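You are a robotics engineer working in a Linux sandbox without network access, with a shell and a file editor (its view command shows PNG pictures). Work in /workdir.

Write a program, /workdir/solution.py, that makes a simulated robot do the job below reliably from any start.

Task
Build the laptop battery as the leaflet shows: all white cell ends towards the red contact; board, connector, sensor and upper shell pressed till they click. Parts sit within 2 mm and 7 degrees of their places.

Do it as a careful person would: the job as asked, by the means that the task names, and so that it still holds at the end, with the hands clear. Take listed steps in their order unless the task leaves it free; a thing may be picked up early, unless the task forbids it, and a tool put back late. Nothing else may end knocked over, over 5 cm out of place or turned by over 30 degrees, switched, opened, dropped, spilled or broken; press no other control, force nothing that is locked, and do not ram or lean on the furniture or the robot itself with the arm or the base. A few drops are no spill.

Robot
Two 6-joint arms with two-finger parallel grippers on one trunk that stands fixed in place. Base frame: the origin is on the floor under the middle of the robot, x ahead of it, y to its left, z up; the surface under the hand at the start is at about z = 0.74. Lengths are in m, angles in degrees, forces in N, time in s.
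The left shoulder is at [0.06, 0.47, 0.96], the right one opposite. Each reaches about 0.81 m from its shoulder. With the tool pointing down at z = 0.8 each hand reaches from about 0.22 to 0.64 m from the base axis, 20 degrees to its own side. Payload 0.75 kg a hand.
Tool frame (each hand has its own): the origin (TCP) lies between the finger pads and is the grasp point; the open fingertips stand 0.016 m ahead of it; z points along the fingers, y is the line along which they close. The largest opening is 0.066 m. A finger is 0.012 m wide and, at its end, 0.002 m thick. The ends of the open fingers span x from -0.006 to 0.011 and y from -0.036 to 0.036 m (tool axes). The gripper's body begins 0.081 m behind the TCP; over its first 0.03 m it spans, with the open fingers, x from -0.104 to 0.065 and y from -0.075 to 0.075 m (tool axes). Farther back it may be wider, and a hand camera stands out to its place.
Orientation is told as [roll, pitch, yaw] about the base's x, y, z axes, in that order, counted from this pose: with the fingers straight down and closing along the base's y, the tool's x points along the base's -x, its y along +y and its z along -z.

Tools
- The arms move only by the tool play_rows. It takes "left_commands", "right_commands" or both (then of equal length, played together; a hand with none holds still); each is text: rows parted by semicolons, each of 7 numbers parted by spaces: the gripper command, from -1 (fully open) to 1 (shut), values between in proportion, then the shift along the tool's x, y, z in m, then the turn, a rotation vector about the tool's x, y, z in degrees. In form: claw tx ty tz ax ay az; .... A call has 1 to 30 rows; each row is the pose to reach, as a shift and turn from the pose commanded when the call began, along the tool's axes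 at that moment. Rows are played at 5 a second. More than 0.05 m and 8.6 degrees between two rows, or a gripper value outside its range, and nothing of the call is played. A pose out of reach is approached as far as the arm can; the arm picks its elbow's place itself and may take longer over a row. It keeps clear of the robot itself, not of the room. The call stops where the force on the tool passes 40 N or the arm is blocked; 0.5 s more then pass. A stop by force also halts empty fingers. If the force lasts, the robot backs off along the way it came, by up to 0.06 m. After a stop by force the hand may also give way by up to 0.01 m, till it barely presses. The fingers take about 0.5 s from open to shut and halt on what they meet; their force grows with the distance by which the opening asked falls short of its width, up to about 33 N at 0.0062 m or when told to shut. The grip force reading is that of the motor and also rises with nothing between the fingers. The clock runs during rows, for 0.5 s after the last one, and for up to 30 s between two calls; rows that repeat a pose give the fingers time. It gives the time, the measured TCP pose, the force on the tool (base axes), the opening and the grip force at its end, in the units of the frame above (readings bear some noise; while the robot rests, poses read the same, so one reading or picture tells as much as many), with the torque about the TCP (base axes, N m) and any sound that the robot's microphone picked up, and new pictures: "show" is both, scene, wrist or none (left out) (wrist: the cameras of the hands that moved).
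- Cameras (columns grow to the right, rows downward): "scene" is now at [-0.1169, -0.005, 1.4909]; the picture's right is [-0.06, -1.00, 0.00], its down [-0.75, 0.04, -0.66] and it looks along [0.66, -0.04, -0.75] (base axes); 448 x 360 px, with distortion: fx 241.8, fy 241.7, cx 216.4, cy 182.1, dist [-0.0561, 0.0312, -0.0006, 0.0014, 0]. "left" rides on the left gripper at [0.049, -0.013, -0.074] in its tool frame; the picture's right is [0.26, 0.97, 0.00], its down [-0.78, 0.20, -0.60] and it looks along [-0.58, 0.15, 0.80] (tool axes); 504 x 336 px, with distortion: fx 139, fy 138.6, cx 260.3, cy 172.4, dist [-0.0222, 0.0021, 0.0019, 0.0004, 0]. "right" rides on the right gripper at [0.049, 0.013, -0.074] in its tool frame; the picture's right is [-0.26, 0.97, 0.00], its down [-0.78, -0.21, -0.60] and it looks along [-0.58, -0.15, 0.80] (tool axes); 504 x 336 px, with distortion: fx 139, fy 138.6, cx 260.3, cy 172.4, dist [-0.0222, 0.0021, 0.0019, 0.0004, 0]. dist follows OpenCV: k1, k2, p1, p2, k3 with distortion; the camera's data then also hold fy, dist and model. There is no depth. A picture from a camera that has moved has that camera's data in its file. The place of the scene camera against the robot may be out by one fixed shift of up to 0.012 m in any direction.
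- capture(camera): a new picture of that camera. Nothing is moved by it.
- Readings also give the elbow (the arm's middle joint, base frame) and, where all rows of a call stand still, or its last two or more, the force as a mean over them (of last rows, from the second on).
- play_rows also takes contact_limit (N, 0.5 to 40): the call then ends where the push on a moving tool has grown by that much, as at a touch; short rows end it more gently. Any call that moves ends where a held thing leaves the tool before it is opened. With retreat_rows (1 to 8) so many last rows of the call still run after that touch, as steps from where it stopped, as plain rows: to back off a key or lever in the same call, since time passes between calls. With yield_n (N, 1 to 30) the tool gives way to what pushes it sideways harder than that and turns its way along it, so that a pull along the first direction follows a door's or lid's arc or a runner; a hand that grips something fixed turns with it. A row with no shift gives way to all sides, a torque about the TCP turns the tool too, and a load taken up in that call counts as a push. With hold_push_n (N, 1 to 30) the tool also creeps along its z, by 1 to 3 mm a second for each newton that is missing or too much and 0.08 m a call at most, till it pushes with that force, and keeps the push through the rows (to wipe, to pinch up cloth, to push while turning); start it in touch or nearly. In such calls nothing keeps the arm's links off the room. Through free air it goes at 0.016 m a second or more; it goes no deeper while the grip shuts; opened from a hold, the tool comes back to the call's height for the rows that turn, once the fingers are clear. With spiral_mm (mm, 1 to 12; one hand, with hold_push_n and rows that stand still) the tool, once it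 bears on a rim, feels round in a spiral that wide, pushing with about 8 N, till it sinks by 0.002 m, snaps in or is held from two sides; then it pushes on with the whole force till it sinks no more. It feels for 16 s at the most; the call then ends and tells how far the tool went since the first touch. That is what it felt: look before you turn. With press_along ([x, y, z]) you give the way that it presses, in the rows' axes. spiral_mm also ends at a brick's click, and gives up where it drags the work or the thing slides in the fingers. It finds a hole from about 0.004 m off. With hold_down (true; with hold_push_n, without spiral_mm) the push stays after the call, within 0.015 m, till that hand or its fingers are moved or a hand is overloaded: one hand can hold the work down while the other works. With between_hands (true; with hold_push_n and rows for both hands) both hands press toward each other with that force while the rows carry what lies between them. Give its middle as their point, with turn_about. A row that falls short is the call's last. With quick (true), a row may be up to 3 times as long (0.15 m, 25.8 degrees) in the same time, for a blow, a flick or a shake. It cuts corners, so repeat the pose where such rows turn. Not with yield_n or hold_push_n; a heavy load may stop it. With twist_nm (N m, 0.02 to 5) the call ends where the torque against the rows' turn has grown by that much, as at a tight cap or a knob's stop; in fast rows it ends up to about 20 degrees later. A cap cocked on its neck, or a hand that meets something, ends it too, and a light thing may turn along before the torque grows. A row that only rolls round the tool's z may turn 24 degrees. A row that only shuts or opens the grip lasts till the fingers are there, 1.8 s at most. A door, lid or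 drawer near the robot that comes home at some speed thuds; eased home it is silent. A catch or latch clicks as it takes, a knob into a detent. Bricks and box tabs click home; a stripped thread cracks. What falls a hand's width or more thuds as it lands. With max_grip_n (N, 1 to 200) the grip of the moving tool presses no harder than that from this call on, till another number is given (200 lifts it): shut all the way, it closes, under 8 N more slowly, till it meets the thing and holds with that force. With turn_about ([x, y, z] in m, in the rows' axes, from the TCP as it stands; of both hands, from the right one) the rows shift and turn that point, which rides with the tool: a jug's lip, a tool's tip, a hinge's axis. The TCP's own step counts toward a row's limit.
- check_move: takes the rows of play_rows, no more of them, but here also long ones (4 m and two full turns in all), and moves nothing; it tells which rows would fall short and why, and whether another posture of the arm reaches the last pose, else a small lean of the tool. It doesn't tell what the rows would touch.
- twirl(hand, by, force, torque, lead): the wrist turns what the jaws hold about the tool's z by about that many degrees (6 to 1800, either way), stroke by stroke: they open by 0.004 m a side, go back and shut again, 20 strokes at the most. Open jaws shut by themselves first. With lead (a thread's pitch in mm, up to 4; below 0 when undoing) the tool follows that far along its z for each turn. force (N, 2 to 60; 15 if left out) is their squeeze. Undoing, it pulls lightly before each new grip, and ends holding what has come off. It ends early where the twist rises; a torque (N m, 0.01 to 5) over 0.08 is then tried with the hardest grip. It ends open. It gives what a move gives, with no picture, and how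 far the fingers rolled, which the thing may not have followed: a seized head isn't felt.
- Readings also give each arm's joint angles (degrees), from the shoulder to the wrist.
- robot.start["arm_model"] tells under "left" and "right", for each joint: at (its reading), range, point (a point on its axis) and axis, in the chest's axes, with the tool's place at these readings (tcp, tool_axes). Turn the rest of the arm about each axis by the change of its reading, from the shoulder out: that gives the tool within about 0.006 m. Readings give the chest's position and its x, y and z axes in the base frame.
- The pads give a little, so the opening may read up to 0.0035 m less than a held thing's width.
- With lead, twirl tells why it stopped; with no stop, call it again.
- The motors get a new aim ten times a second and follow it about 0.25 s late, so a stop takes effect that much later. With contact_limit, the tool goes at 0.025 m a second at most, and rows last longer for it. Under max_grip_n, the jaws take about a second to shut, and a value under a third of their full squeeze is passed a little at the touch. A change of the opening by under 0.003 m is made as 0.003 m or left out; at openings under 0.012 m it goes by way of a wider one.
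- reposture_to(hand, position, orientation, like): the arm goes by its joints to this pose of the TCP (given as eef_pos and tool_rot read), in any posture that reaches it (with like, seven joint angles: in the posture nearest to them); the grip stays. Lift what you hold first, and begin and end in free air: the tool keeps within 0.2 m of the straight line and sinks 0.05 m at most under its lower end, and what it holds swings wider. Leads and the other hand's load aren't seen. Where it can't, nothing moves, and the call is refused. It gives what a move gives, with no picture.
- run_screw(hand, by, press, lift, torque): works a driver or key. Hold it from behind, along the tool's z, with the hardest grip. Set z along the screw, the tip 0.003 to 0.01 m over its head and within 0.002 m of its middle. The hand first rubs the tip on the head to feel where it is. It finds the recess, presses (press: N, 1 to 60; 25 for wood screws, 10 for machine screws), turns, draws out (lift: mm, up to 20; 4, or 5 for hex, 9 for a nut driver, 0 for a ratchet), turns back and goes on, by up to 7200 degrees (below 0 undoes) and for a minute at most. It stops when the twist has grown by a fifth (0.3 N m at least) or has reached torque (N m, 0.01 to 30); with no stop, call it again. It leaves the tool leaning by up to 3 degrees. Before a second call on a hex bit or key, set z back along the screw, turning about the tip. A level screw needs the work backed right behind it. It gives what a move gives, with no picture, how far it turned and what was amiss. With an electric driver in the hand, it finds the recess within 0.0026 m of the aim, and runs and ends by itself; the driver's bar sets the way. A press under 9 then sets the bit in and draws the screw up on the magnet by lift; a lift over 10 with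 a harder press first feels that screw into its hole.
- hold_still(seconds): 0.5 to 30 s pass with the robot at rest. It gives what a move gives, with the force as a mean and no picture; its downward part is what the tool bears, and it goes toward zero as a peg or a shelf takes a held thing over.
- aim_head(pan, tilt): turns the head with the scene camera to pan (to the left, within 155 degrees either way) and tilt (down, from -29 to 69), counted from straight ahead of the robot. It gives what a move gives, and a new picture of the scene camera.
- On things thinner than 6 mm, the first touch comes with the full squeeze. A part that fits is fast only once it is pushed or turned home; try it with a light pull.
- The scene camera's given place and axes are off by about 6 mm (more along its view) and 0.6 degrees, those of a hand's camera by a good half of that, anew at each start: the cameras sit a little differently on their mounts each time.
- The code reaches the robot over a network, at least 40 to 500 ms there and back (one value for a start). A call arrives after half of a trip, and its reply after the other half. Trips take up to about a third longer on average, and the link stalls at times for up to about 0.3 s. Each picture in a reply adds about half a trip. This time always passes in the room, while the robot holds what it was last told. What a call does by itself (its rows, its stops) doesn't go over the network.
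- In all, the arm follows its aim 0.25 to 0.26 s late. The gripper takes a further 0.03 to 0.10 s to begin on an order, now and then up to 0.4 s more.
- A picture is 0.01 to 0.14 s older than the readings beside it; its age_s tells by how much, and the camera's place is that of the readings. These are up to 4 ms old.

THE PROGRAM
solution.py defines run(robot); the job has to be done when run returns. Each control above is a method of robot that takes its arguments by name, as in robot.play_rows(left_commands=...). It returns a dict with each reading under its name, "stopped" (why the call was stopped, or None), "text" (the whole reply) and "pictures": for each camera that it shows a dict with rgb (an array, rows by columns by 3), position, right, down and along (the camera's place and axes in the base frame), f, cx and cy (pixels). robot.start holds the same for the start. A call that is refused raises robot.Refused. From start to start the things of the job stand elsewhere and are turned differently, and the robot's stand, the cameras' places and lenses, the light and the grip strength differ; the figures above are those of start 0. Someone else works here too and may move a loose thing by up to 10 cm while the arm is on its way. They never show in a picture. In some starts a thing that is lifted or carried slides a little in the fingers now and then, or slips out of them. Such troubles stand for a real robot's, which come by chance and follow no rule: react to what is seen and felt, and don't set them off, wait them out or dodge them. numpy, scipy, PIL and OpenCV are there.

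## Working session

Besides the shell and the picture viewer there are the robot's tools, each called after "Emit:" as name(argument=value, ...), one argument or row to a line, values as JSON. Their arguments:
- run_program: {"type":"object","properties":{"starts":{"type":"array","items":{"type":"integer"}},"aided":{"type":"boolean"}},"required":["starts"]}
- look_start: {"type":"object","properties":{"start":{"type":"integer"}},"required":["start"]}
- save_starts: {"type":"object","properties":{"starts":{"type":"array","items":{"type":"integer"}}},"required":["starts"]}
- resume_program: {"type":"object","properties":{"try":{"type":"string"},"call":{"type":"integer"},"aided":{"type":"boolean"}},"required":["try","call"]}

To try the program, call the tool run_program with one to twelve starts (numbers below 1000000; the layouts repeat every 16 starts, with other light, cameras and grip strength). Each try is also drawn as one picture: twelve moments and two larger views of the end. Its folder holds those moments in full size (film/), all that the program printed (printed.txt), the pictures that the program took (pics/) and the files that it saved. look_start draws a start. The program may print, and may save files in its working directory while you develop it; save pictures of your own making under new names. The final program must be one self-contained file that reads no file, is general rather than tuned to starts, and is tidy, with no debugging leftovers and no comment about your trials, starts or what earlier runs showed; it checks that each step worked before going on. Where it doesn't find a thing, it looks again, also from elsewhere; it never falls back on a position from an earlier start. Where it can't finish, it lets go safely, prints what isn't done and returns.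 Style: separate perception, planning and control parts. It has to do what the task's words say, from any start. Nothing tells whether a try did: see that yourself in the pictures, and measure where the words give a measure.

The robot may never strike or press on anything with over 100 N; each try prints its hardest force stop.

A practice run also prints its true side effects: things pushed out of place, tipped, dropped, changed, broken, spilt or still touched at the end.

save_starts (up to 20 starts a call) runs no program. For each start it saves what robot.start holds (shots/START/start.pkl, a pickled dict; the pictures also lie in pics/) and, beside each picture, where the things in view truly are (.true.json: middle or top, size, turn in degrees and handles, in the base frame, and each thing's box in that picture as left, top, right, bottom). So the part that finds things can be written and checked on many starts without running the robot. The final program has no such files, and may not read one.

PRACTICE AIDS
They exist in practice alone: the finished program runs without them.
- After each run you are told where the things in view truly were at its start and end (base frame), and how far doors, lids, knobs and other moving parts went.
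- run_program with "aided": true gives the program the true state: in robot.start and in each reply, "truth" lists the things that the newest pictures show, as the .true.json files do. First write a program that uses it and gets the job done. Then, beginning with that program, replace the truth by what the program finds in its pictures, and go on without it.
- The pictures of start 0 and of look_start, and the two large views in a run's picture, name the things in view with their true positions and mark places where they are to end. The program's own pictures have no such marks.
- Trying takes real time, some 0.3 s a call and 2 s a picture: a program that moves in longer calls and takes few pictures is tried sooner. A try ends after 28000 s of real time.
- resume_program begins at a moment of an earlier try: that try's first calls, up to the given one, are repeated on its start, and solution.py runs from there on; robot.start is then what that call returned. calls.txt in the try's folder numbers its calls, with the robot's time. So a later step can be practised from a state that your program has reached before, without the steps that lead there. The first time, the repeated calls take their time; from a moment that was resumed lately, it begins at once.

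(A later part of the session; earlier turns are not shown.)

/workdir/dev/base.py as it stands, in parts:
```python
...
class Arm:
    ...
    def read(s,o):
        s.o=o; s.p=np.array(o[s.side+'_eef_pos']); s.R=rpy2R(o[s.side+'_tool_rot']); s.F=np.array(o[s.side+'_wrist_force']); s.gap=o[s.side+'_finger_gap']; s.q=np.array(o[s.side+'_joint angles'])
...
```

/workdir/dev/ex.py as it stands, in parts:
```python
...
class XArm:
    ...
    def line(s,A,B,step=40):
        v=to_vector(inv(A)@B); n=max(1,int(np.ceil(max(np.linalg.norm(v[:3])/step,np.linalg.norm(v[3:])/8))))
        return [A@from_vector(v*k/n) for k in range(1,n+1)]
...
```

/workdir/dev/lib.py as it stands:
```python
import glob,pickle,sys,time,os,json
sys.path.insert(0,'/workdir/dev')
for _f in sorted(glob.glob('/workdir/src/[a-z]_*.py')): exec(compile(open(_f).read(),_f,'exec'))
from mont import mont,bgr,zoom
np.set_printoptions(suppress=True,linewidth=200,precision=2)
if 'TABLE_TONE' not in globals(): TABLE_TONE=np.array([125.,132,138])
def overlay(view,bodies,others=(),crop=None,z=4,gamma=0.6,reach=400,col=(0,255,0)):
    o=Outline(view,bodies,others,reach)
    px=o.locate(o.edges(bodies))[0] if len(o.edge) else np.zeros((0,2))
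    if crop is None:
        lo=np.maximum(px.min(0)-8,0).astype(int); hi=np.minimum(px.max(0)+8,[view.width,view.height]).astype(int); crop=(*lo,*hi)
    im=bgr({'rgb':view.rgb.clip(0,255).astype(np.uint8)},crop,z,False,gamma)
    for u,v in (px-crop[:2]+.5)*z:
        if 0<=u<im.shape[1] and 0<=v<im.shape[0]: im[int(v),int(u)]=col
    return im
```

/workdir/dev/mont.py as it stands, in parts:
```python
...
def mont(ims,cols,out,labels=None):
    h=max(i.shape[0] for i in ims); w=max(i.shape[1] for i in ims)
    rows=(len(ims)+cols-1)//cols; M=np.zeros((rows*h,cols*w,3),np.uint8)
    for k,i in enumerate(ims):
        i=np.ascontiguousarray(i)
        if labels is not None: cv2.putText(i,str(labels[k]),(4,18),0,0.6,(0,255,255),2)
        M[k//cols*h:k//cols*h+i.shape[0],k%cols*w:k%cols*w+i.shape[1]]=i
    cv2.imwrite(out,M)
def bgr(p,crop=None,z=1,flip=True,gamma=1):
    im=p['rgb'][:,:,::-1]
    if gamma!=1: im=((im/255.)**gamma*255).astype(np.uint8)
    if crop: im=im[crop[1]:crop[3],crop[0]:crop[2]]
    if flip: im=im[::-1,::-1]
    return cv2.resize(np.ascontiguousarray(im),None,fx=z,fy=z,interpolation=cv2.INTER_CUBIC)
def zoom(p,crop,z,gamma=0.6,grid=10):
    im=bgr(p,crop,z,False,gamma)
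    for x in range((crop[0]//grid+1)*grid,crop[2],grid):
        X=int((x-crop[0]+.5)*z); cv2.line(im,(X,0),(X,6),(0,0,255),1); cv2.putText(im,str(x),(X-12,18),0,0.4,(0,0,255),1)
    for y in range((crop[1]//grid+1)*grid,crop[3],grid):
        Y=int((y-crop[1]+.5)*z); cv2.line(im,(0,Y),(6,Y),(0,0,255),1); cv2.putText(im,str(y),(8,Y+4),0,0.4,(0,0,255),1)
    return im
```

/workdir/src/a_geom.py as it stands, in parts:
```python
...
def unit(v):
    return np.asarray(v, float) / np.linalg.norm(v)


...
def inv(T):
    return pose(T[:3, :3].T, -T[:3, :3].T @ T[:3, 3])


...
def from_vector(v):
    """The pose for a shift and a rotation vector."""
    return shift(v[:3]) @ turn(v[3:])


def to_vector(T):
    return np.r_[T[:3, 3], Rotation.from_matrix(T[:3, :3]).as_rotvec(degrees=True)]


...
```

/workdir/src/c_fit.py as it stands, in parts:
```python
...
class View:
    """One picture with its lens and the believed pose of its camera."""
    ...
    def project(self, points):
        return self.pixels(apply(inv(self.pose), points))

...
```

Emit:
run_program(
  starts=[1,6,8],
  aided=true,
)

```text
start 1: the program crashed; ended at 42 s after 17 calls; force stops 0; side effects: none; picture: runs/007_start1/film.png
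truly, at the start (base frame, m): minus contact middle [0.383, -0.114, 0.755], turned -97.0 degrees; bridge contact middle [0.378, -0.162, 0.755], turned -97.0 degrees; bridge contact middle [0.449, -0.122, 0.755], turned -97.0 degrees; plus contact middle [0.443, -0.169, 0.755], turned -97.0 degrees; battery cell middle [0.362, 0.009, 0.749], turned -24.0 degrees; battery cell middle [0.348, 0.262, 0.755], turned -88.0 degrees; battery cell middle [0.652, 0.174, 0.749], turned -104.0 degrees; battery cell middle [0.342, 0.123, 0.749], turned 15.0 degrees; battery cell middle [0.28, 0.186, 0.749], turned -87.0 degrees; battery cell middle [0.3, 0.281, 0.749], turned 85.0 degrees; control board middle [0.592, -0.121, 0.749], turned -30.0 degrees; connector middle [0.3, -0.188, 0.743], turned -46.0 degrees; heat sensor middle [0.283, 0.004, 0.743], turned -120.0 degrees; upper battery shell middle [0.563, 0.052, 0.747], turned -93.0 degrees; contact rest middle [0.472, -0.148, 0.745], turned -97.0 degrees; red lead middle [0.352, -0.285, 0.742]
truly, at the end (base frame, m): plus contact middle [0.443, -0.169, 0.755], turned -97.0 degrees; battery cell middle [0.362, 0.009, 0.749], turned -24.0 degrees; battery cell middle [0.348, 0.262, 0.755], turned -88.0 degrees; battery cell middle [0.652, 0.174, 0.749], turned -104.0 degrees; battery cell middle [0.342, 0.123, 0.749], turned 15.0 degrees; battery cell middle [0.28, 0.186, 0.749], turned -87.0 degrees; battery cell middle [0.3, 0.281, 0.749], turned 85.0 degrees; control board middle [0.592, -0.121, 0.749], turned -30.0 degrees; connector middle [0.3, -0.188, 0.743], turned -46.0 degrees; heat sensor middle [0.283, 0.004, 0.743], turned -120.0 degrees; upper battery shell middle [0.563, 0.052, 0.747], turned -93.0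 degrees; yellow lead middle [0.352, -0.405, 0.742]; red lead middle [0.352, -0.285, 0.742]; wide yellow plug middle [0.45, -0.38, 0.744], turned -90.0 degrees; white tray middle [0.418, 0.45, 0.757], turned -90.0 degrees; blue lead middle [0.352, -0.525, 0.742]
Traceback (most recent call last):
  File "solution.py", line 220, in run
    cs=[t for t in things if t['name']=='contact rest'][0]['centre']; y0=min((-90,-40,10,60,110,160),key=lambda y:abs(y-220-cs[1]*1000))
       ~~~~~~~~~~~~~~~~~~~~~~~~~~~~~~~~~~~~~~~~~~~~~~~~^^^
IndexError: list index out of range

start 6: the program crashed; ended at 43 s after 17 calls; force stops 0; side effects: none; picture: runs/007_start6/film.png
truly, at the start (base frame, m): minus contact middle [0.352, -0.071, 0.755], turned -92.0 degrees; bridge contact middle [0.35, -0.119, 0.755], turned -92.0 degrees; bridge contact middle [0.417, -0.073, 0.755], turned -92.0 degrees; plus contact middle [0.416, -0.121, 0.755], turned -92.0 degrees; battery cell middle [0.312, 0.343, 0.749], turned 102.0 degrees; battery cell middle [0.483, 0.254, 0.749], turned -6.0 degrees; battery cell middle [0.433, 0.329, 0.755], turned 92.0 degrees; battery cell middle [0.623, 0.329, 0.749], turned -92.0 degrees; battery cell middle [0.304, 0.116, 0.749], turned -51.0 degrees; battery cell middle [0.379, 0.125, 0.749], turned 114.0 degrees; control board middle [0.334, 0.032, 0.743], turned -33.0 degrees; connector middle [0.571, 0.247, 0.743], turned -17.0 degrees; heat sensor middle [0.502, -0.187, 0.743], turned 65.0 degrees; upper battery shell middle [0.549, 0.103, 0.747], turned -88.0 degrees; cell rest middle [0.453, 0.33, 0.745], turned -88.0 degrees; lower battery shell middle [0.448, 0.11, 0.746], turned -90.0 degrees
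truly, at the end (base frame, m): plus contact middle [0.416, -0.121, 0.755], turned -92.0 degrees; battery cell middle [0.312, 0.343, 0.749], turned 102.0 degrees; battery cell middle [0.483, 0.254, 0.749], turned -6.0 degrees; battery cell middle [0.433, 0.329, 0.755], turned 92.0 degrees; battery cell middle [0.623, 0.329, 0.749], turned -92.0 degrees; battery cell middle [0.304, 0.116, 0.749], turned -51.0 degrees; battery cell middle [0.379, 0.125, 0.749], turned 114.0 degrees; control board middle [0.334, 0.032, 0.743], turned -33.0 degrees; connector middle [0.571, 0.247, 0.743], turned -17.0 degrees; heat sensor middle [0.502, -0.187, 0.743], turned 65.0 degrees; upper battery shell middle [0.549, 0.103, 0.747], turned -88.0 degrees; yellow lead middle [0.352, -0.355, 0.742]; blue lead middle [0.352, -0.475, 0.742]; slim yellow plug middle [0.45, -0.38, 0.744], turned -90.0 degrees; red lead middle [0.352, -0.235, 0.742]; wide yellow plug middle [0.45, -0.33, 0.744], turned -90.0 degrees
Traceback (most recent call last):
  File "solution.py", line 220, in run
    cs=[t for t in things if t['name']=='contact rest'][0]['centre']; y0=min((-90,-40,10,60,110,160),key=lambda y:abs(y-220-cs[1]*1000))
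       ~~~~~~~~~~~~~~~~~~~~~~~~~~~~~~~~~~~~~~~~~~~~~~~~^^^
IndexError: list index out of range

start 8: the program crashed; ended at 42 s after 17 calls; force stops 0; side effects: none; picture: runs/007_start8/film.png
truly, at the start (base frame, m): minus contact middle [0.424, -0.251, 0.755], turned -87.0 degrees; bridge contact middle [0.427, -0.299, 0.755], turned -87.0 degrees; bridge contact middle [0.49, -0.248, 0.755], turned -87.0 degrees; plus contact middle [0.492, -0.296, 0.755], turned -87.0 degrees; battery cell middle [0.335, 0.21, 0.755], turned 6.0 degrees; battery cell middle [0.311, -0.014, 0.749], turned 157.0 degrees; battery cell middle [0.465, 0.104, 0.749], turned -180.0 degrees; battery cell middle [0.338, 0.116, 0.754], turned 70.0 degrees; battery cell middle [0.287, 0.07, 0.749], turned 110.0 degrees; battery cell middle [0.623, 0.219, 0.749], turned 1.0 degrees; control board middle [0.31, -0.278, 0.743], turned 168.0 degrees; connector middle [0.328, -0.145, 0.743], turned -117.0 degrees; heat sensor middle [0.619, -0.171, 0.743], turned -116.0 degrees; upper battery shell middle [0.566, -0.02, 0.747], turned 90.0 degrees; cell rest middle [0.448, 0.17, 0.745], turned -90.0 degrees; lower battery shell middle [0.448, -0.04, 0.746], turned -90.0 degrees
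truly, at the end (base frame, m): minus contact middle [0.424, -0.251, 0.755], turned -87.0 degrees; bridge contact middle [0.427, -0.299, 0.755], turned -87.0 degrees; bridge contact middle [0.49, -0.248, 0.755], turned -87.0 degrees; plus contact middle [0.492, -0.296, 0.755], turned -87.0 degrees; battery cell middle [0.335, 0.21, 0.755], turned 6.0 degrees; battery cell middle [0.311, -0.014, 0.749], turned 157.0 degrees; battery cell middle [0.465, 0.104, 0.749], turned -180.0 degrees; battery cell middle [0.338, 0.116, 0.754], turned 70.0 degrees; battery cell middle [0.287, 0.07, 0.749], turned 110.0 degrees; battery cell middle [0.623, 0.219, 0.749], turned 1.0 degrees; control board middle [0.31, -0.278, 0.743], turned 168.0 degrees; connector middle [0.328, -0.145, 0.743], turned -117.0 degrees; upper battery shell middle [0.566, -0.02, 0.747], turned 90.0 degrees; red lead middle [0.352, -0.385, 0.742]; white tray middle [0.418, 0.35, 0.757], turned -90.0 degrees; yellow lead middle [0.352, -0.505, 0.742]
Traceback (most recent call last):
  File "solution.py", line 220, in run
    cs=[t for t in things if t['name']=='contact rest'][0]['centre']; y0=min((-90,-40,10,60,110,160),key=lambda y:abs(y-220-cs[1]*1000))
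       ~~~~~~~~~~~~~~~~~~~~~~~~~~~~~~~~~~~~~~~~~~~~~~~~^^^
IndexError: list index out of range
```

```bash
cd /workdir; ls -la --time-style=full-iso runs/007_start*/printed.txt; python3 - <<'EOF'
s=open('dev/e2.py').read()
s=s.replace("""    cs=[t for t in things if t['name']=='contact rest'][0]['centre']; y0=min((-90,-40,10,60,110,160),key=lambda y:abs(y-220-cs[1]*1000))
""","""    st=robot.start['truth']; st=st['things'] if isinstance(st,dict) else st
    things=st+things
    cy=np.mean([t['centre'][1] for t in st if t['name'].endswith('contact')]); y0=min((-90,-40,10,60,110,160),key=lambda y:abs(y-215-cy*1000))
""")
open('dev/e2.py','w').write(s)
EOF
cat src/a_geom.py src/b_kin.py dev/ex.py dev/e2.py > solution.py
```

```text
-rw-r--r-- 1 agent agent 523 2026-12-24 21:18:22.261382241 +0000 runs/007_start1/printed.txt
-rw-r--r-- 1 agent agent 523 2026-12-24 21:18:24.165382322 +0000 runs/007_start6/printed.txt
-rw-r--r-- 1 agent agent 523 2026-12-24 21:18:24.349382330 +0000 runs/007_start8/printed.txt
```

Emit:
run_program(
  starts=[1,6,8],
  aided=true,
)

```text
start 1: the program ran to its end; ended at 285 s after 73 calls; force stops 0; side effects: none; picture: runs/008_start1/film.png
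truly, at the start (base frame, m): minus contact middle [0.383, -0.114, 0.755], turned -97.0 degrees; bridge contact middle [0.378, -0.162, 0.755], turned -97.0 degrees; bridge contact middle [0.449, -0.122, 0.755], turned -97.0 degrees; plus contact middle [0.443, -0.169, 0.755], turned -97.0 degrees; battery cell middle [0.362, 0.009, 0.749], turned -24.0 degrees; battery cell middle [0.348, 0.262, 0.755], turned -88.0 degrees; battery cell middle [0.652, 0.174, 0.749], turned -104.0 degrees; battery cell middle [0.342, 0.123, 0.749], turned 15.0 degrees; battery cell middle [0.28, 0.186, 0.749], turned -87.0 degrees; battery cell middle [0.3, 0.281, 0.749], turned 85.0 degrees; control board middle [0.592, -0.121, 0.749], turned -30.0 degrees; connector middle [0.3, -0.188, 0.743], turned -46.0 degrees; heat sensor middle [0.283, 0.004, 0.743], turned -120.0 degrees; upper battery shell middle [0.563, 0.052, 0.747], turned -93.0 degrees; contact rest middle [0.472, -0.148, 0.745], turned -97.0 degrees; red lead middle [0.352, -0.285, 0.742]
truly, at the end (base frame, m): bridge contact middle [0.378, -0.162, 0.755], turned -97.0 degrees; bridge contact middle [0.449, -0.122, 0.755], turned -97.0 degrees; plus contact middle [0.443, -0.169, 0.755], turned -97.0 degrees; battery cell middle [0.362, 0.009, 0.749], turned -24.0 degrees; battery cell middle [0.348, 0.262, 0.755], turned -88.0 degrees; battery cell middle [0.652, 0.174, 0.749], turned -104.0 degrees; battery cell middle [0.342, 0.123, 0.749], turned 15.0 degrees; battery cell middle [0.28, 0.186, 0.749], turned -87.0 degrees; battery cell middle [0.3, 0.281, 0.749], turned 85.0 degrees; control board middle [0.592, -0.121, 0.749], turned -30.0 degrees; connector middle [0.3, -0.188, 0.743], turned -46.0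 degrees; heat sensor middle [0.283, 0.004, 0.743], turned -120.0 degrees; upper battery shell middle [0.563, 0.052, 0.747], turned -93.0 degrees; yellow lead middle [0.352, -0.405, 0.742]; red lead middle [0.352, -0.285, 0.742]; white tray middle [0.418, 0.45, 0.757], turned -90.0 degrees
y0 60 ['minus contact', 'bridge contact', 'bridge contact', 'plus contact', 'battery cell', 'battery cell', 'battery cell', 'battery cell', 'battery cell', 'battery cell', 'control board', 'connector', 'heat sensor', 'upper battery shell', 'contact rest', 'red lead', 'battery cell', 'battery cell', 'battery cell', 'battery cell', 'battery cell', 'battery cell', 'control board', 'connector', 'heat sensor', 'upper battery shell', 'yellow lead', 'red lead', 'white tray', 'wide yellow plug', 'blue lead', 'slim yellow plug']
real 245.29368662834167 73

start 6: the program ran to its end; ended at 299 s after 76 calls; force stops 0; side effects: none; picture: runs/008_start6/film.png
truly, at the start (base frame, m): minus contact middle [0.352, -0.071, 0.755], turned -92.0 degrees; bridge contact middle [0.35, -0.119, 0.755], turned -92.0 degrees; bridge contact middle [0.417, -0.073, 0.755], turned -92.0 degrees; plus contact middle [0.416, -0.121, 0.755], turned -92.0 degrees; battery cell middle [0.312, 0.343, 0.749], turned 102.0 degrees; battery cell middle [0.483, 0.254, 0.749], turned -6.0 degrees; battery cell middle [0.433, 0.329, 0.755], turned 92.0 degrees; battery cell middle [0.623, 0.329, 0.749], turned -92.0 degrees; battery cell middle [0.304, 0.116, 0.749], turned -51.0 degrees; battery cell middle [0.379, 0.125, 0.749], turned 114.0 degrees; control board middle [0.334, 0.032, 0.743], turned -33.0 degrees; connector middle [0.571, 0.247, 0.743], turned -17.0 degrees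; heat sensor middle [0.502, -0.187, 0.743], turned 65.0 degrees; upper battery shell middle [0.549, 0.103, 0.747], turned -88.0 degrees; cell rest middle [0.453, 0.33, 0.745], turned -88.0 degrees; lower battery shell middle [0.448, 0.11, 0.746], turned -90.0 degrees
truly, at the end (base frame, m): bridge contact middle [0.417, -0.073, 0.755], turned -92.0 degrees; plus contact middle [0.416, -0.121, 0.755], turned -92.0 degrees; battery cell middle [0.312, 0.343, 0.749], turned 102.0 degrees; battery cell middle [0.483, 0.254, 0.749], turned -6.0 degrees; battery cell middle [0.433, 0.329, 0.755], turned 92.0 degrees; battery cell middle [0.623, 0.329, 0.749], turned -92.0 degrees; battery cell middle [0.304, 0.116, 0.749], turned -51.0 degrees; battery cell middle [0.379, 0.125, 0.749], turned 114.0 degrees; control board middle [0.334, 0.032, 0.743], turned -33.0 degrees; connector middle [0.571, 0.247, 0.743], turned -17.0 degrees; heat sensor middle [0.502, -0.187, 0.743], turned 65.0 degrees; upper battery shell middle [0.549, 0.103, 0.747], turned -88.0 degrees; yellow lead middle [0.352, -0.355, 0.742]; blue lead middle [0.352, -0.475, 0.742]; slim yellow plug middle [0.45, -0.38, 0.744], turned -90.0 degrees; cell rest middle [0.453, 0.33, 0.745], turned -88.0 degrees
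y0 110 ['minus contact', 'bridge contact', 'bridge contact', 'plus contact', 'battery cell', 'battery cell', 'battery cell', 'battery cell', 'battery cell', 'battery cell', 'control board', 'connector', 'heat sensor', 'upper battery shell', 'cell rest', 'lower battery shell', 'battery cell', 'battery cell', 'battery cell', 'battery cell', 'battery cell', 'battery cell', 'control board', 'connector', 'upper battery shell', 'yellow lead', 'blue lead', 'red lead', 'wide yellow plug', 'cell rest', 'wide blue plug', 'white tray']
real 264.0446035861969 76

start 8: the program ran to its end; ended at 333 s after 84 calls; force stops 0; side effects: none; picture: runs/008_start8/film.png
truly, at the start (base frame, m): minus contact middle [0.424, -0.251, 0.755], turned -87.0 degrees; bridge contact middle [0.427, -0.299, 0.755], turned -87.0 degrees; bridge contact middle [0.49, -0.248, 0.755], turned -87.0 degrees; plus contact middle [0.492, -0.296, 0.755], turned -87.0 degrees; battery cell middle [0.335, 0.21, 0.755], turned 6.0 degrees; battery cell middle [0.311, -0.014, 0.749], turned 157.0 degrees; battery cell middle [0.465, 0.104, 0.749], turned -180.0 degrees; battery cell middle [0.338, 0.116, 0.754], turned 70.0 degrees; battery cell middle [0.287, 0.07, 0.749], turned 110.0 degrees; battery cell middle [0.623, 0.219, 0.749], turned 1.0 degrees; control board middle [0.31, -0.278, 0.743], turned 168.0 degrees; connector middle [0.328, -0.145, 0.743], turned -117.0 degrees; heat sensor middle [0.619, -0.171, 0.743], turned -116.0 degrees; upper battery shell middle [0.566, -0.02, 0.747], turned 90.0 degrees; cell rest middle [0.448, 0.17, 0.745], turned -90.0 degrees; lower battery shell middle [0.448, -0.04, 0.746], turned -90.0 degrees
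truly, at the end (base frame, m): minus contact middle [0.424, -0.251, 0.755], turned -87.0 degrees; bridge contact middle [0.427, -0.299, 0.755], turned -87.0 degrees; bridge contact middle [0.49, -0.248, 0.755], turned -87.0 degrees; plus contact middle [0.492, -0.296, 0.755], turned -87.0 degrees; battery cell middle [0.335, 0.21, 0.755], turned 6.0 degrees; battery cell middle [0.311, -0.014, 0.749], turned 157.0 degrees; battery cell middle [0.465, 0.104, 0.749], turned -180.0 degrees; battery cell middle [0.338, 0.116, 0.754], turned 70.0 degrees; battery cell middle [0.287, 0.07, 0.749], turned 110.0 degrees; battery cell middle [0.623, 0.219, 0.749], turned 1.0 degrees; control board middle [0.31, -0.278, 0.743], turned 168.0 degrees; connector middle [0.328, -0.145, 0.743], turned -117.0 degrees; upper battery shell middle [0.566, -0.02, 0.747], turned 90.0 degrees; red lead middle [0.352, -0.385, 0.742]; white tray middle [0.418, 0.35, 0.757], turned -90.0 degrees; yellow lead middle [0.352, -0.505, 0.742]
y0 -40 ['minus contact', 'bridge contact', 'bridge contact', 'plus contact', 'battery cell', 'battery cell', 'battery cell', 'battery cell', 'battery cell', 'battery cell', 'control board', 'connector', 'heat sensor', 'upper battery shell', 'cell rest', 'lower battery shell', 'bridge contact', 'battery cell', 'battery cell', 'battery cell', 'battery cell', 'battery cell', 'battery cell', 'control board', 'connector', 'upper battery shell', 'red lead', 'white tray', 'yellow lead', 'wide red plug', 'slim red plug', 'wide yellow plug']
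real 288.42923069000244 84
```

```bash
cd /workdir; ls -la --time-style=full-iso runs/008_start*/printed.txt; tail -n 3 runs/008*/printed.txt | cut -c1-300
```

```text
-rw-r--r-- 1 agent agent 553 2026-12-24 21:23:12.913394501 +0000 runs/008_start1/printed.txt
-rw-r--r-- 1 agent agent 557 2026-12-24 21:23:29.217395188 +0000 runs/008_start6/printed.txt
-rw-r--r-- 1 agent agent 566 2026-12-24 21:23:53.557396215 +0000 runs/008_start8/printed.txt
==> runs/008_start1/printed.txt <==
y0 60 ['minus contact', 'bridge contact', 'bridge contact', 'plus contact', 'battery cell', 'battery cell', 'battery cell', 'battery cell', 'battery cell', 'battery cell', 'control board', 'connector', 'heat sensor', 'upper battery shell', 'contact rest', 'red lead', 'battery cell', 'battery cell', 
real 245.29368662834167 73

==> runs/008_start6/printed.txt <==
y0 110 ['minus contact', 'bridge contact', 'bridge contact', 'plus contact', 'battery cell', 'battery cell', 'battery cell', 'battery cell', 'battery cell', 'battery cell', 'control board', 'connector', 'heat sensor', 'upper battery shell', 'cell rest', 'lower battery shell', 'battery cell', 'batter
real 264.0446035861969 76

==> runs/008_start8/printed.txt <==
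y0 -40 ['minus contact', 'bridge contact', 'bridge contact', 'plus contact', 'battery cell', 'battery cell', 'battery cell', 'battery cell', 'battery cell', 'battery cell', 'control board', 'connector', 'heat sensor', 'upper battery shell', 'cell rest', 'lower battery shell', 'bridge contact', 'batt
real 288.42923069000244 84
```

```bash
cd /workdir; cat >> dev/lib.py <<'EOF'
def load(run): return pickle.load(open(glob.glob('/workdir/runs/%s/D.pkl'%run)[0],'rb'))
def pic(d): return d['o']['pictures'][d['side']]
EOF
cat > /tmp/a.py <<'EOF'
from lib import *
ims=[]
for s in (1,6,8):
    D=load('008_start%d'%s); F=[d for d in D if d['tag']=='finger']
    for d in F[0],F[6]:
        v=View(pic(d)); print(s,d['side'],d['gap'],v.lens.ravel()[[0,4,2,5]],v.dist,to_vector(inv(d['T'])@v.told))
    print([d['gap'] for d in F])
    ims+=[bgr(pic(F[k]),flip=False,gamma=.7) for k in (0,3,8)]
mont(ims,3,'v/a.png')
EOF
PYTHONPATH=dev python3 /tmp/a.py
```

```text
Traceback (most recent call last):
  File "/tmp/a.py", line 1, in <module>
    from lib import *
  File "/workdir/dev/lib.py", line 3, in <module>
    for _f in sorted(glob.glob('/workdir/src/[a-z]_*.py')): exec(compile(open(_f).read(),_f,'exec'))
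                                                            ~~~~^^^^^^^^^^^^^^^^^^^^^^^^^^^^^^^^^^^^
  File "/workdir/src/a_geom.py", line 3, in <module>
    import cv2
ModuleNotFoundError: No module named 'cv2'
```

View /workdir/v/a.png

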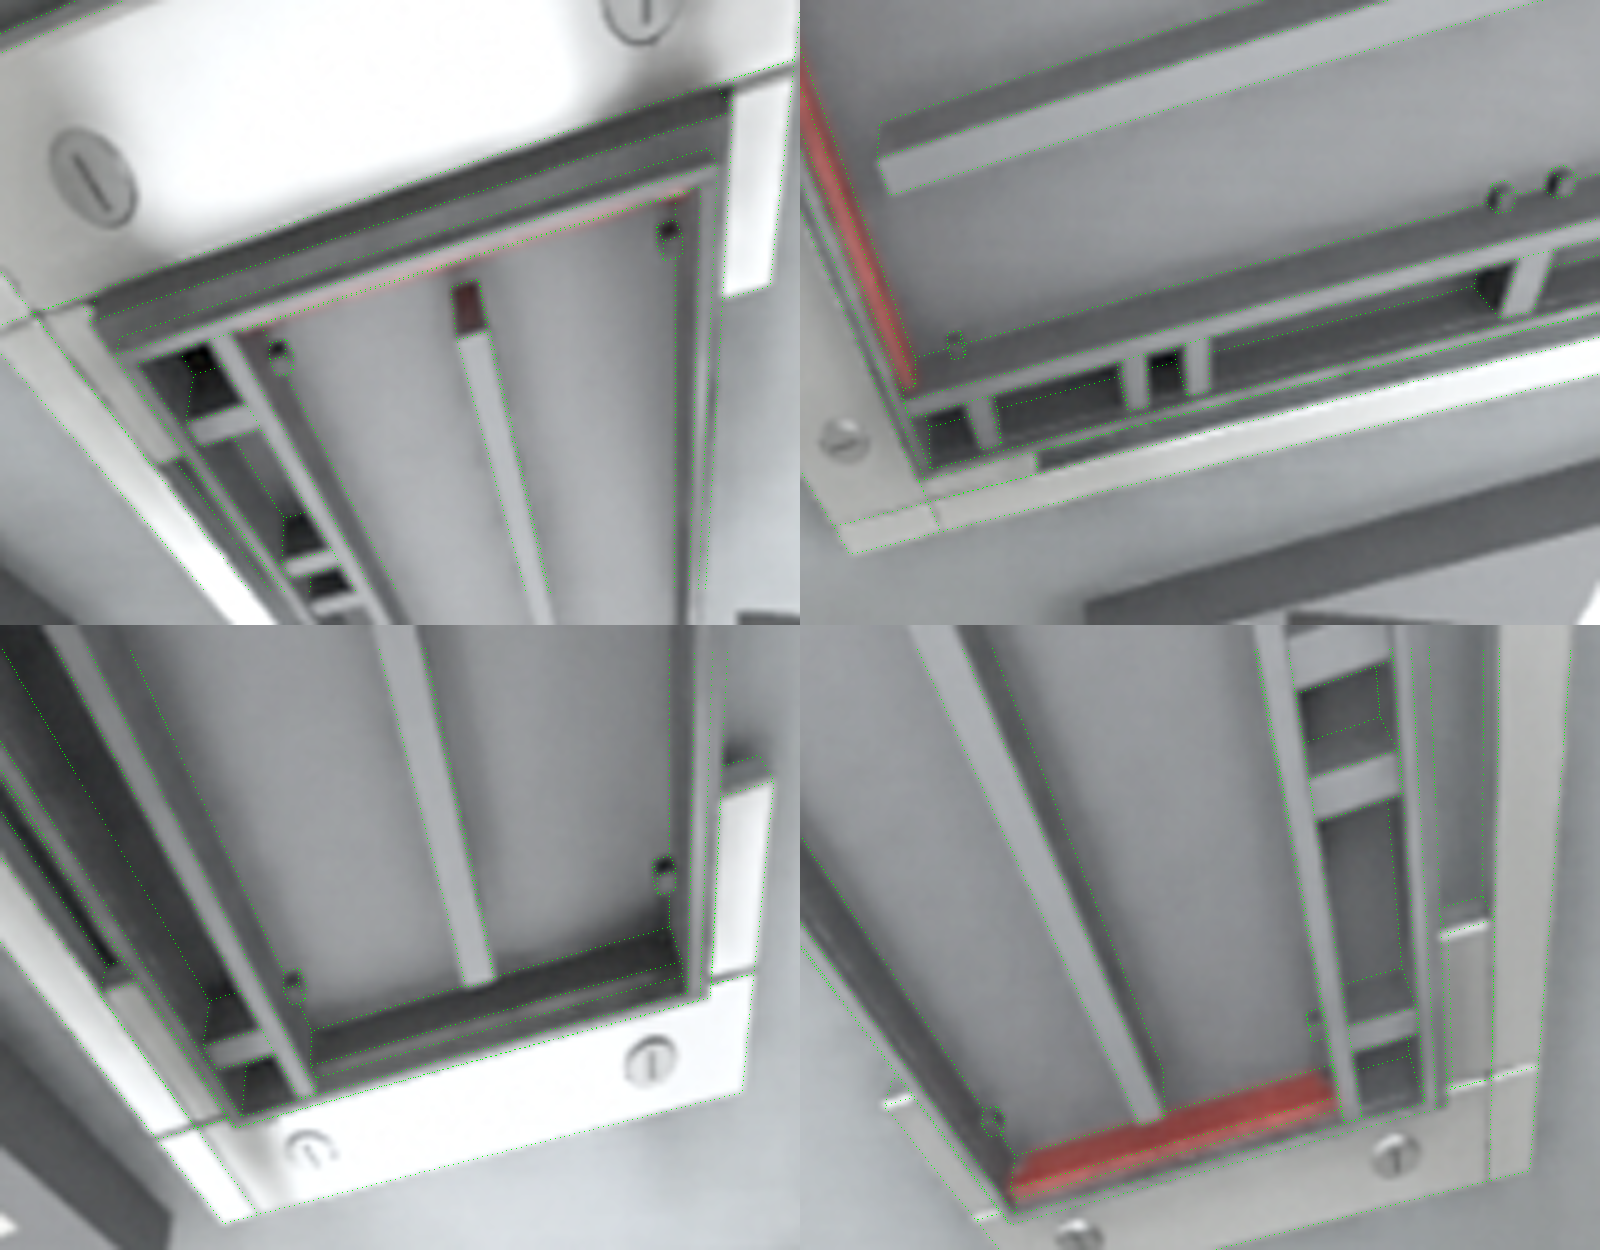

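```bash
cd /workdir; echo $PYTHONPATH; cat > /workdir/dev/py <<'EOF'
#!/bin/bash
cd /workdir; OMP_NUM_THREADS=1 OPENBLAS_NUM_THREADS=1 PYTHONPATH=/workdir/dev:$PYTHONPATH python3 "$@"
EOF
chmod +x dev/py; dev/py /tmp/a.py
```

```text
1 left 65.9 [139.  138.6 260.3 172.4] [-0.02  0.    0.    0.    0.  ] [ 48.69 -12.36 -74.08 -31.05 -23.91  72.52]
1 right 65.9 [139.  138.6 260.3 172.4] [-0.02  0.    0.    0.    0.  ] [ 48.35  13.23 -73.9  -25.57 -33.27 100.89]
[65.9, 52.0, 36.0, 20.0, 8.0, 0.0, 65.9, 52.0, 36.0, 20.0, 8.0, 0.0]
6 left 66.0 [139.  138.6 260.3 172.4] [-0.02  0.    0.    0.    0.  ] [ 45.67 -11.64 -69.34 -31.1  -24.02  72.42]
6 right 66.0 [139.  138.6 260.3 172.4] [-0.02  0.    0.    0.    0.  ] [ 48.63  13.19 -73.56 -25.67 -33.33 100.8 ]
[66.0, 52.0, 36.0, 20.0, 8.0, 0.0, 66.0, 52.0, 36.0, 20.0, 8.0, 0.0]
8 left 66.0 [139.  138.6 260.3 172.4] [-0.02  0.    0.    0.    0.  ] [ 48.85 -13.17 -73.64 -31.12 -24.06  72.44]
8 right 66.0 [139.  138.6 260.3 172.4] [-0.02  0.    0.    0.    0.  ] [ 48.66  12.3  -73.84 -25.69 -33.45 100.82]
[66.0, 52.0, 36.1, 20.0, 8.0, 0.0, 66.0, 52.0, 36.1, 20.0, 8.0, 0.0]
```

View /workdir/v/a.png

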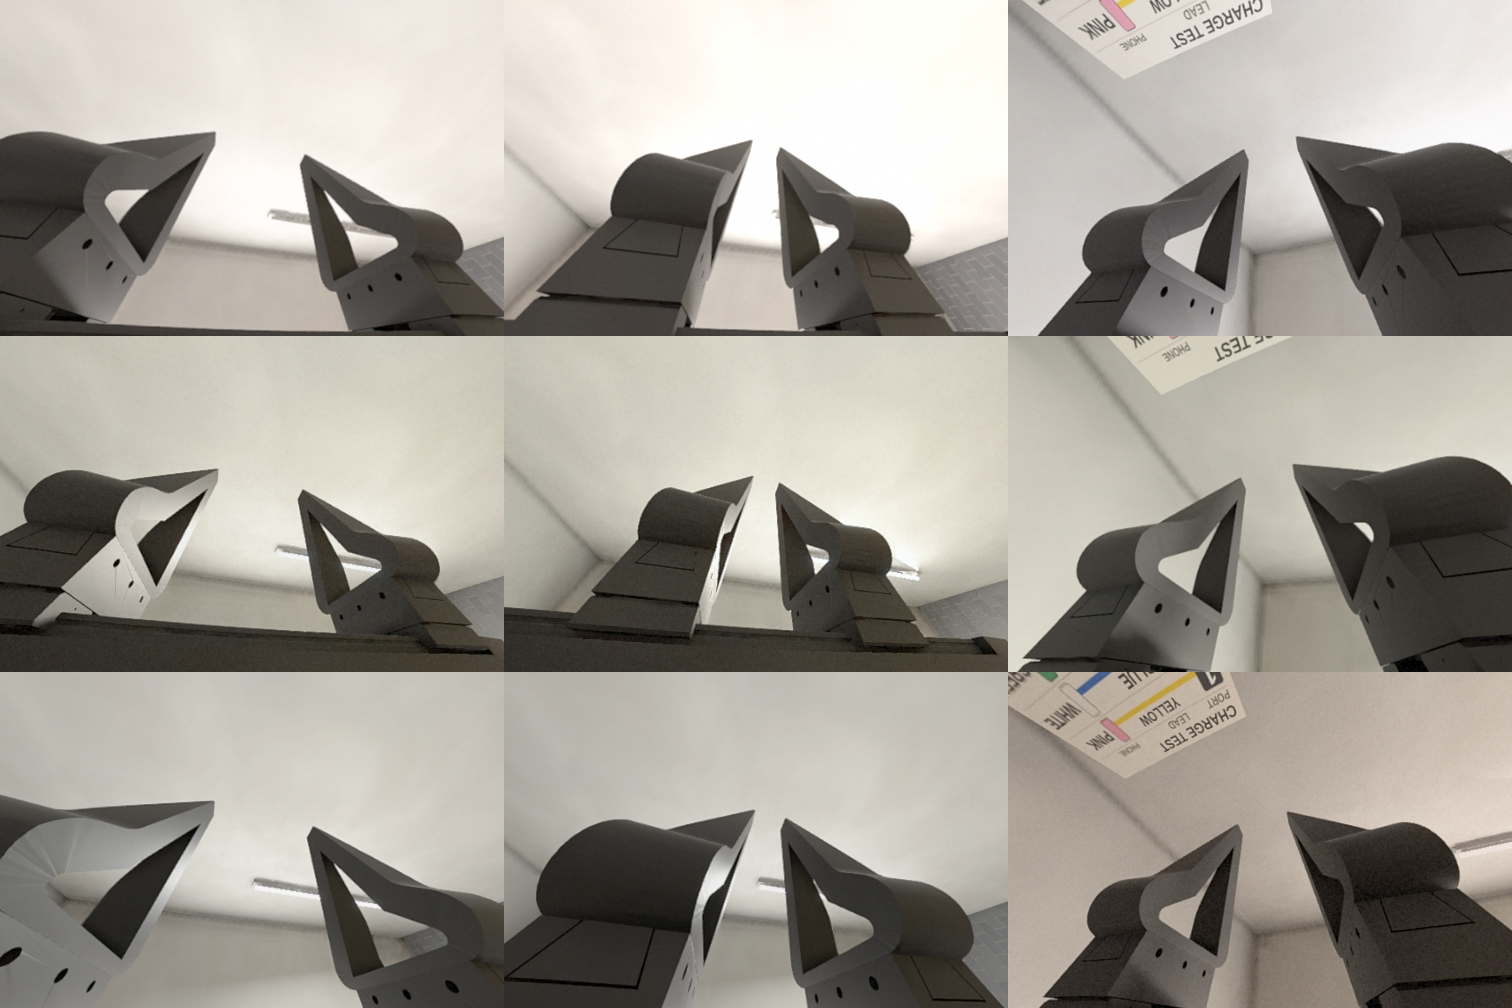

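```bash
cd /workdir; cat > /tmp/a.py <<'EOF'
from lib import *
D=load('008_start6'); F=[d for d in D if d['tag']=='finger']
mont([zoom(pic(F[0]),(10,120,240,320),4,.5,20),zoom(pic(F[0]),(260,120,490,320),4,.4,20),zoom(pic(F[5]),(160,130,390,330),4,.4,20),zoom(pic(F[6]),(270,120,500,320),4,.4,20)],2,'v/a.png')
EOF
dev/py /tmp/a.py
```

```text
(no output)
```

View /workdir/v/a.png

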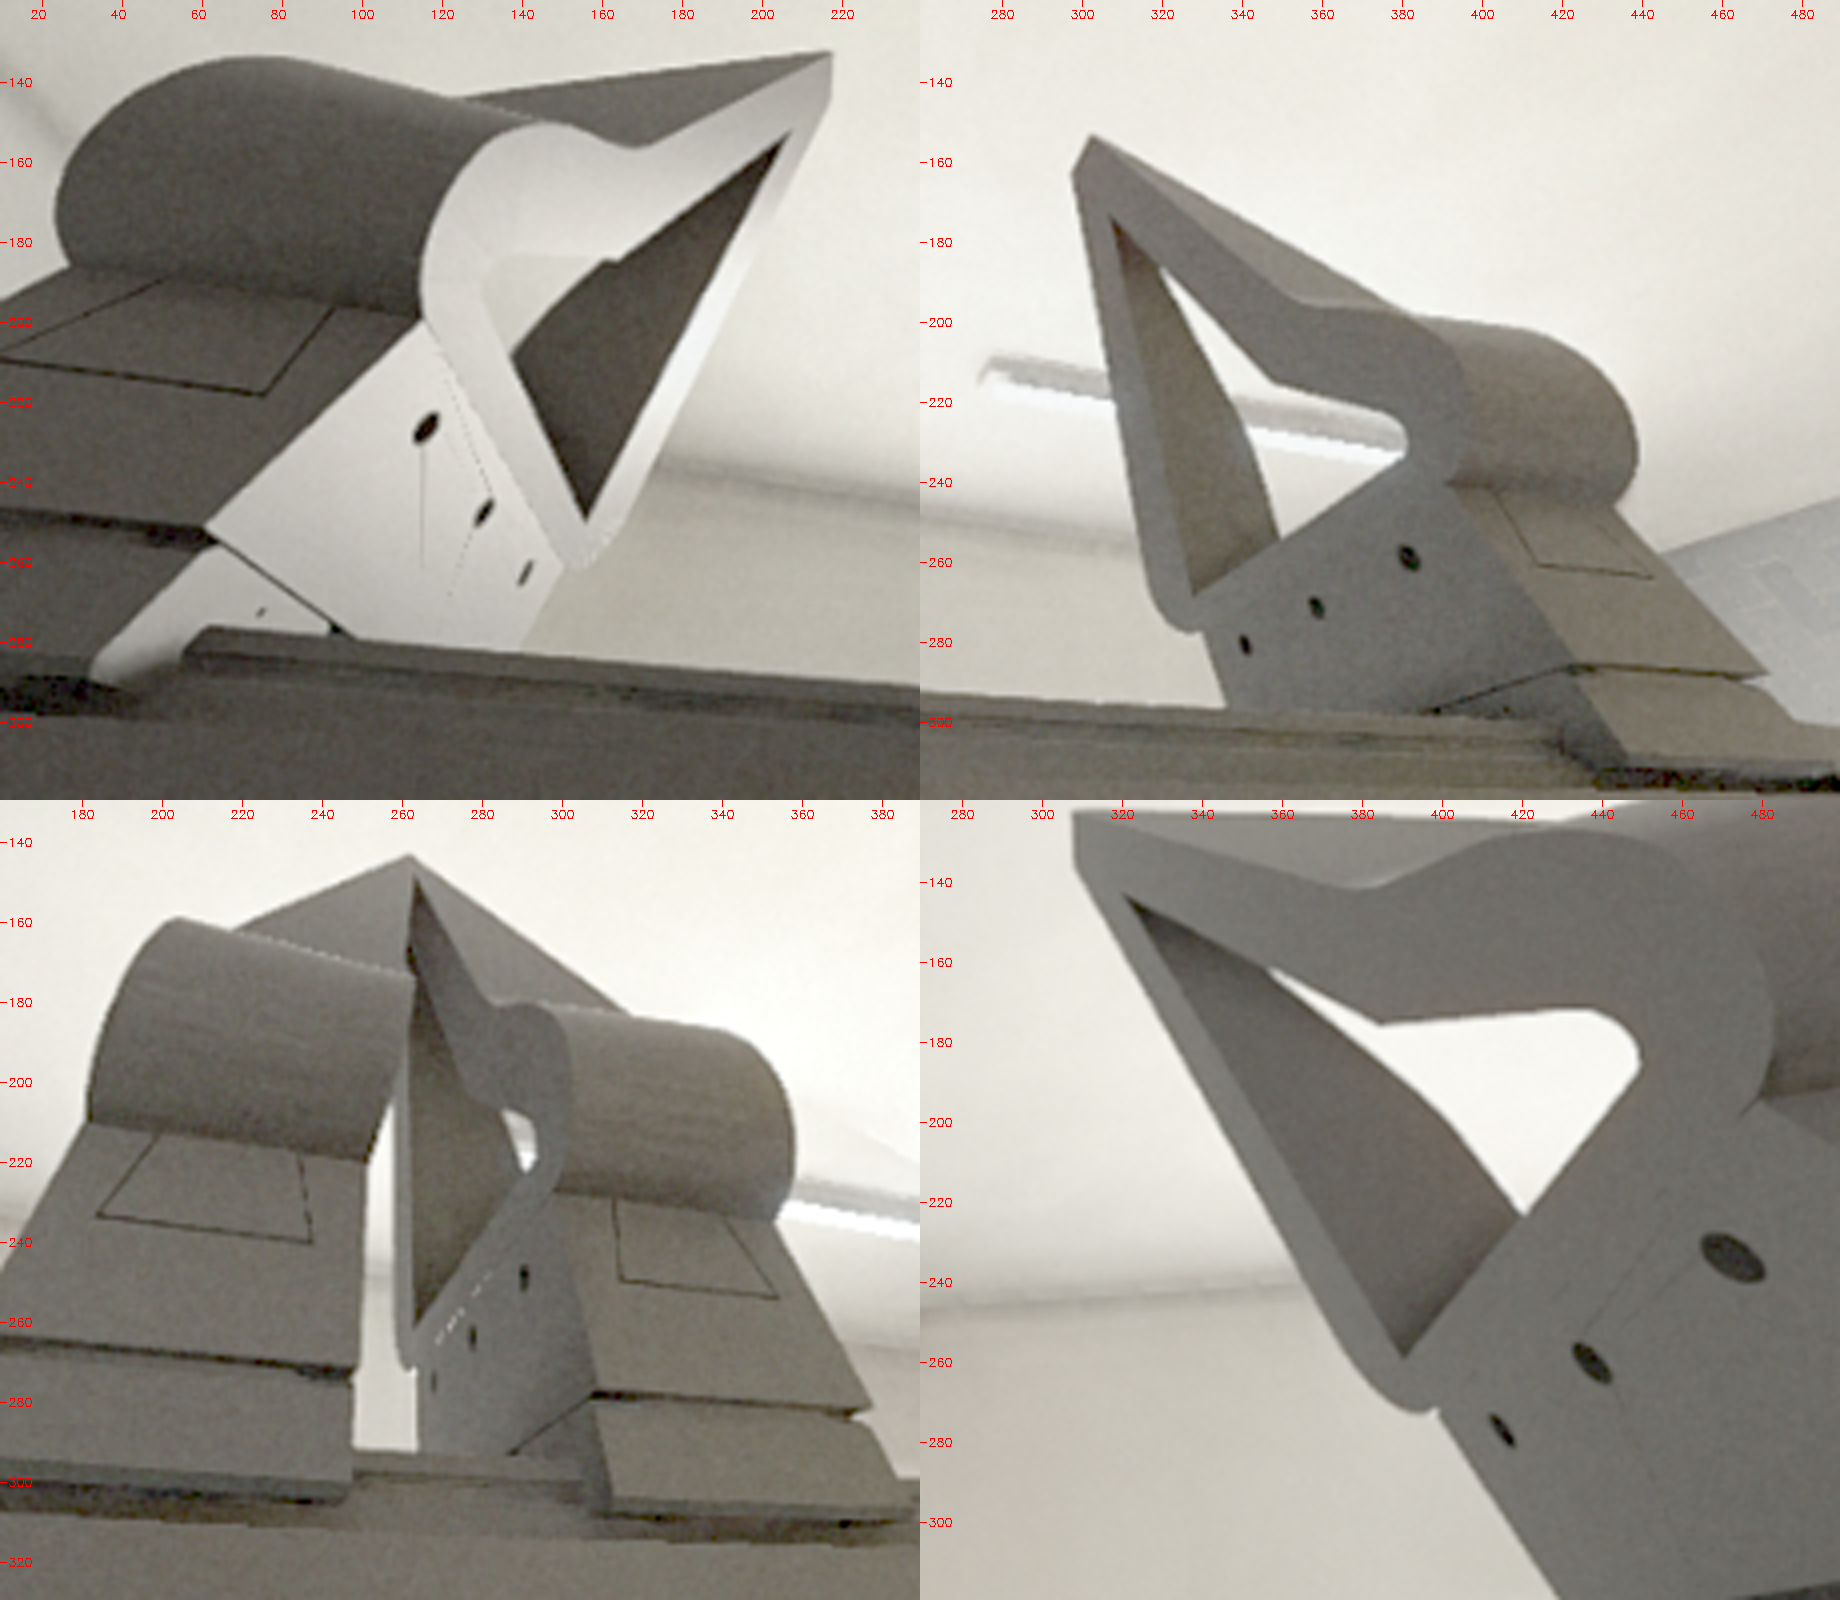

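```bash
cd /workdir; cat > dev/fing0.py <<'EOF'
from lib import *
from scipy.optimize import least_squares
D=load('008_start6'); F=[d for d in D if d['tag']=='finger']
obs=[]
def add(k,sg,crop,off,**pts):
    for n,(x,y) in pts.items(): obs.append((k,sg,n,crop[0]+(x-off[0])/4-.5,crop[1]+(y-off[1])/4-.5))
add(0,-1,(10,120),(0,0),A=(832,52),B=(832,97),apex=(791,130),bot=(586,522),h1=(426,427),h2=(484,512),h3=(525,574),c1=(208,527),neck=(425,317),notch=(637,149),oneck=(70,266),kink=(610,261),ridge=(457,98),low=(640,480))
add(0,1,(260,120),(920,0),A=(1092,135),B=(1072,174),apex=(1111,215),bot=(1195,596),h1=(1409,557),h2=(1316,607),h3=(1245,645),c1=(1570,665),neck=(1446,482),notch=(1300,303),oneck=(1617,505),c2=(1769,675),kink=(1272,382),ridge=(1410,313),low=(1145,570))
add(5,1,(160,130),(0,800),A=(410,855),apex=(415,876),bot=(415,1331),h1=(524,1277),h2=(473,1337),h3=(435,1383),c1=(592,1391),neck=(552,1188),oneck=(774,1221),c2=(873,1409),ridge=(634,1014),low=(395,1300))
add(5,-1,(160,130),(0,800),A=(409,855),c1=(356,1368),neck=(368,1163),oneck=(88,1121),ridge=(231,931))
add(6,1,(270,120),(920,800),A=(1073,812),B=(1074,862),apex=(1123,893),bot=(1403,1358),h1=(1733,1258),h2=(1593,1363),h3=(1502,1430),neck=(1760,1098),notch=(1368,890),kink=(1380,1025),ridge=(1550,821),low=(1320,1320))
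obs=[o for o in obs if not(o[2]=='kink' and o[1]<0)]
N=sorted({o[2] for o in obs}); V={k:View(pic(F[k])) for k in (0,5,6)}
def res(x):
    P=dict(zip(N,x[12:].reshape(-1,3))); r=[]
    for k,v in V.items():
        c=x[:6] if k<6 else x[6:12]; v.pose=inv(F[k]['T'])@v.told@from_vector(c)
    for k,sg,n,u,w in obs:
        f=lambda p:V[k].project((p+[0,F[k]['gap']/2,0])*[1,sg,1])
        if n in('ridge','low'):
            a=f(P['A' if n=='ridge' else 'B']+([0,.7,0] if n=='ridge' else 0)); d=unit(f(P[n])-a); r+=[d[0]*(w-a[1])-d[1]*(u-a[0])]
        else: r+=list(f(P[n])-[u,w])
    return np.r_[r,x[:12]*np.tile([.01,.01,.01,1,1,1],2),P['A'][2]-16,P['B'][2]-16,P['B'][0]+6,P['ridge'][2]+20,P['low'][2]+20]
x0=np.r_[np.zeros(12),np.concatenate([[5,1,16] if n=='A' else [-5,0,16] if n=='B' else [15,5,-20] for n in N])]
s=least_squares(res,x0,loss='soft_l1'); print(s.x[:12].reshape(2,6)); 
for n,p in zip(N,s.x[12:].reshape(-1,3)): print(n,p)
print(s.fun.round(1))
res(s.x)
# rectified inner face
v=V[0]; P=dict(zip(N,s.x[12:].reshape(-1,3))); Q=np.array([P[n] for n in('A','B','apex','bot','notch','kink')]); c=np.linalg.lstsq(np.c_[Q[:,0],Q[:,2],np.ones(6)],Q[:,1],rcond=None)[0]; print('plane',c)
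xs,zs=np.meshgrid(np.arange(-30,50,.125),np.arange(20,-70,-.125)); ims=[]
for k,sg in((0,-1),(0,1)):
    px=V[k].project(np.stack([xs,sg*(33+c[0]*xs+c[1]*zs+c[2]),zs],-1)).astype(np.float32)
    im=cv2.remap(bgr(pic(F[k]),flip=False,gamma=.5),px,None,cv2.INTER_CUBIC)
    for g in range(-30,50,10): cv2.line(im,((g+30)*8,0),((g+30)*8,720),(0,0,255),1)
    for g in range(20,-70,-10): cv2.line(im,(0,(20-g)*8),(640,(20-g)*8),(0,0,255),1)
    ims.append(im)
mont(ims,2,'v/a.png')
EOF
dev/py dev/fing0.py
```

```text
[[-1.4   6.75 -8.54  0.13  0.13  0.38]
 [-0.54  9.76  8.48 -0.23  1.03 -0.51]]
A [ 2.63 -0.03 16.02]
B [-5.99 -0.49 15.97]
apex [-4.25  2.15 -0.16]
bot [-22.27   6.26 -54.22]
c1 [ 12.37   6.66 -69.83]
c2 [ 12.37  25.38 -69.75]
h1 [  5.79   6.98 -60.76]
h2 [ -5.87   6.93 -60.67]
h3 [-17.78   6.97 -60.55]
kink [  4.18   5.51 -41.96]
low [-20.28   3.19 -20.01]
neck [ 13.01   6.7  -57.97]
notch [ 13.56   4.57 -38.47]
oneck [ 13.38  24.29 -58.46]
ridge [ 10.09  14.87 -20.  ]
[-0.   0.4 -0.3  0.2 -0.2 -0.8 -0.5  0.3  0.1  0.3 -0.3  0.2 -0.4 -0.   1.   2.   0.5  0.6 -0.4  0.6 -0.2  0.  -0.2  0.1  0.2  0.   0.2 -0.8 -0.2 -0.3 -0.1  0.1 -0.2  0.6  0.2  0.4 -0.1  0.5  1.
  0.4  0.5  0.7  0.2 -0.2 -0.   1.4 -0.1  1.  -0.1  0.3  0.1 -0.6 -0.4 -0.4 -0.9 14.1 -0.2 -0.8  0.2 -0.9 -0.  -0.7 -0.2 -0.7  0.6 -1.1  0.1 -0.6 -0.6 -0.3  0.1 -0.8 -0.2 -0.5 -0.1 -0.4 -0.2 -0.4
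 -0.2 -1.2 -0.  -0.6 -0.   0.2  0.1 -0.2  0.4  0.3 -0.3 -0.1  0.1  0.1 -0.1 -0.2  0.1 -0.1  0.1  0.   0.2 -0.4 -0.3 -0.  -0.2 -0.1  1.1 -0.   0.1 -0.1  0.1  0.1  0.4 -0.   0.1  0.1 -0.2  1.  -0.5
  0.  -0.   0.  -0.  -0. ]
plane [-0.   -0.09  1.44]
```

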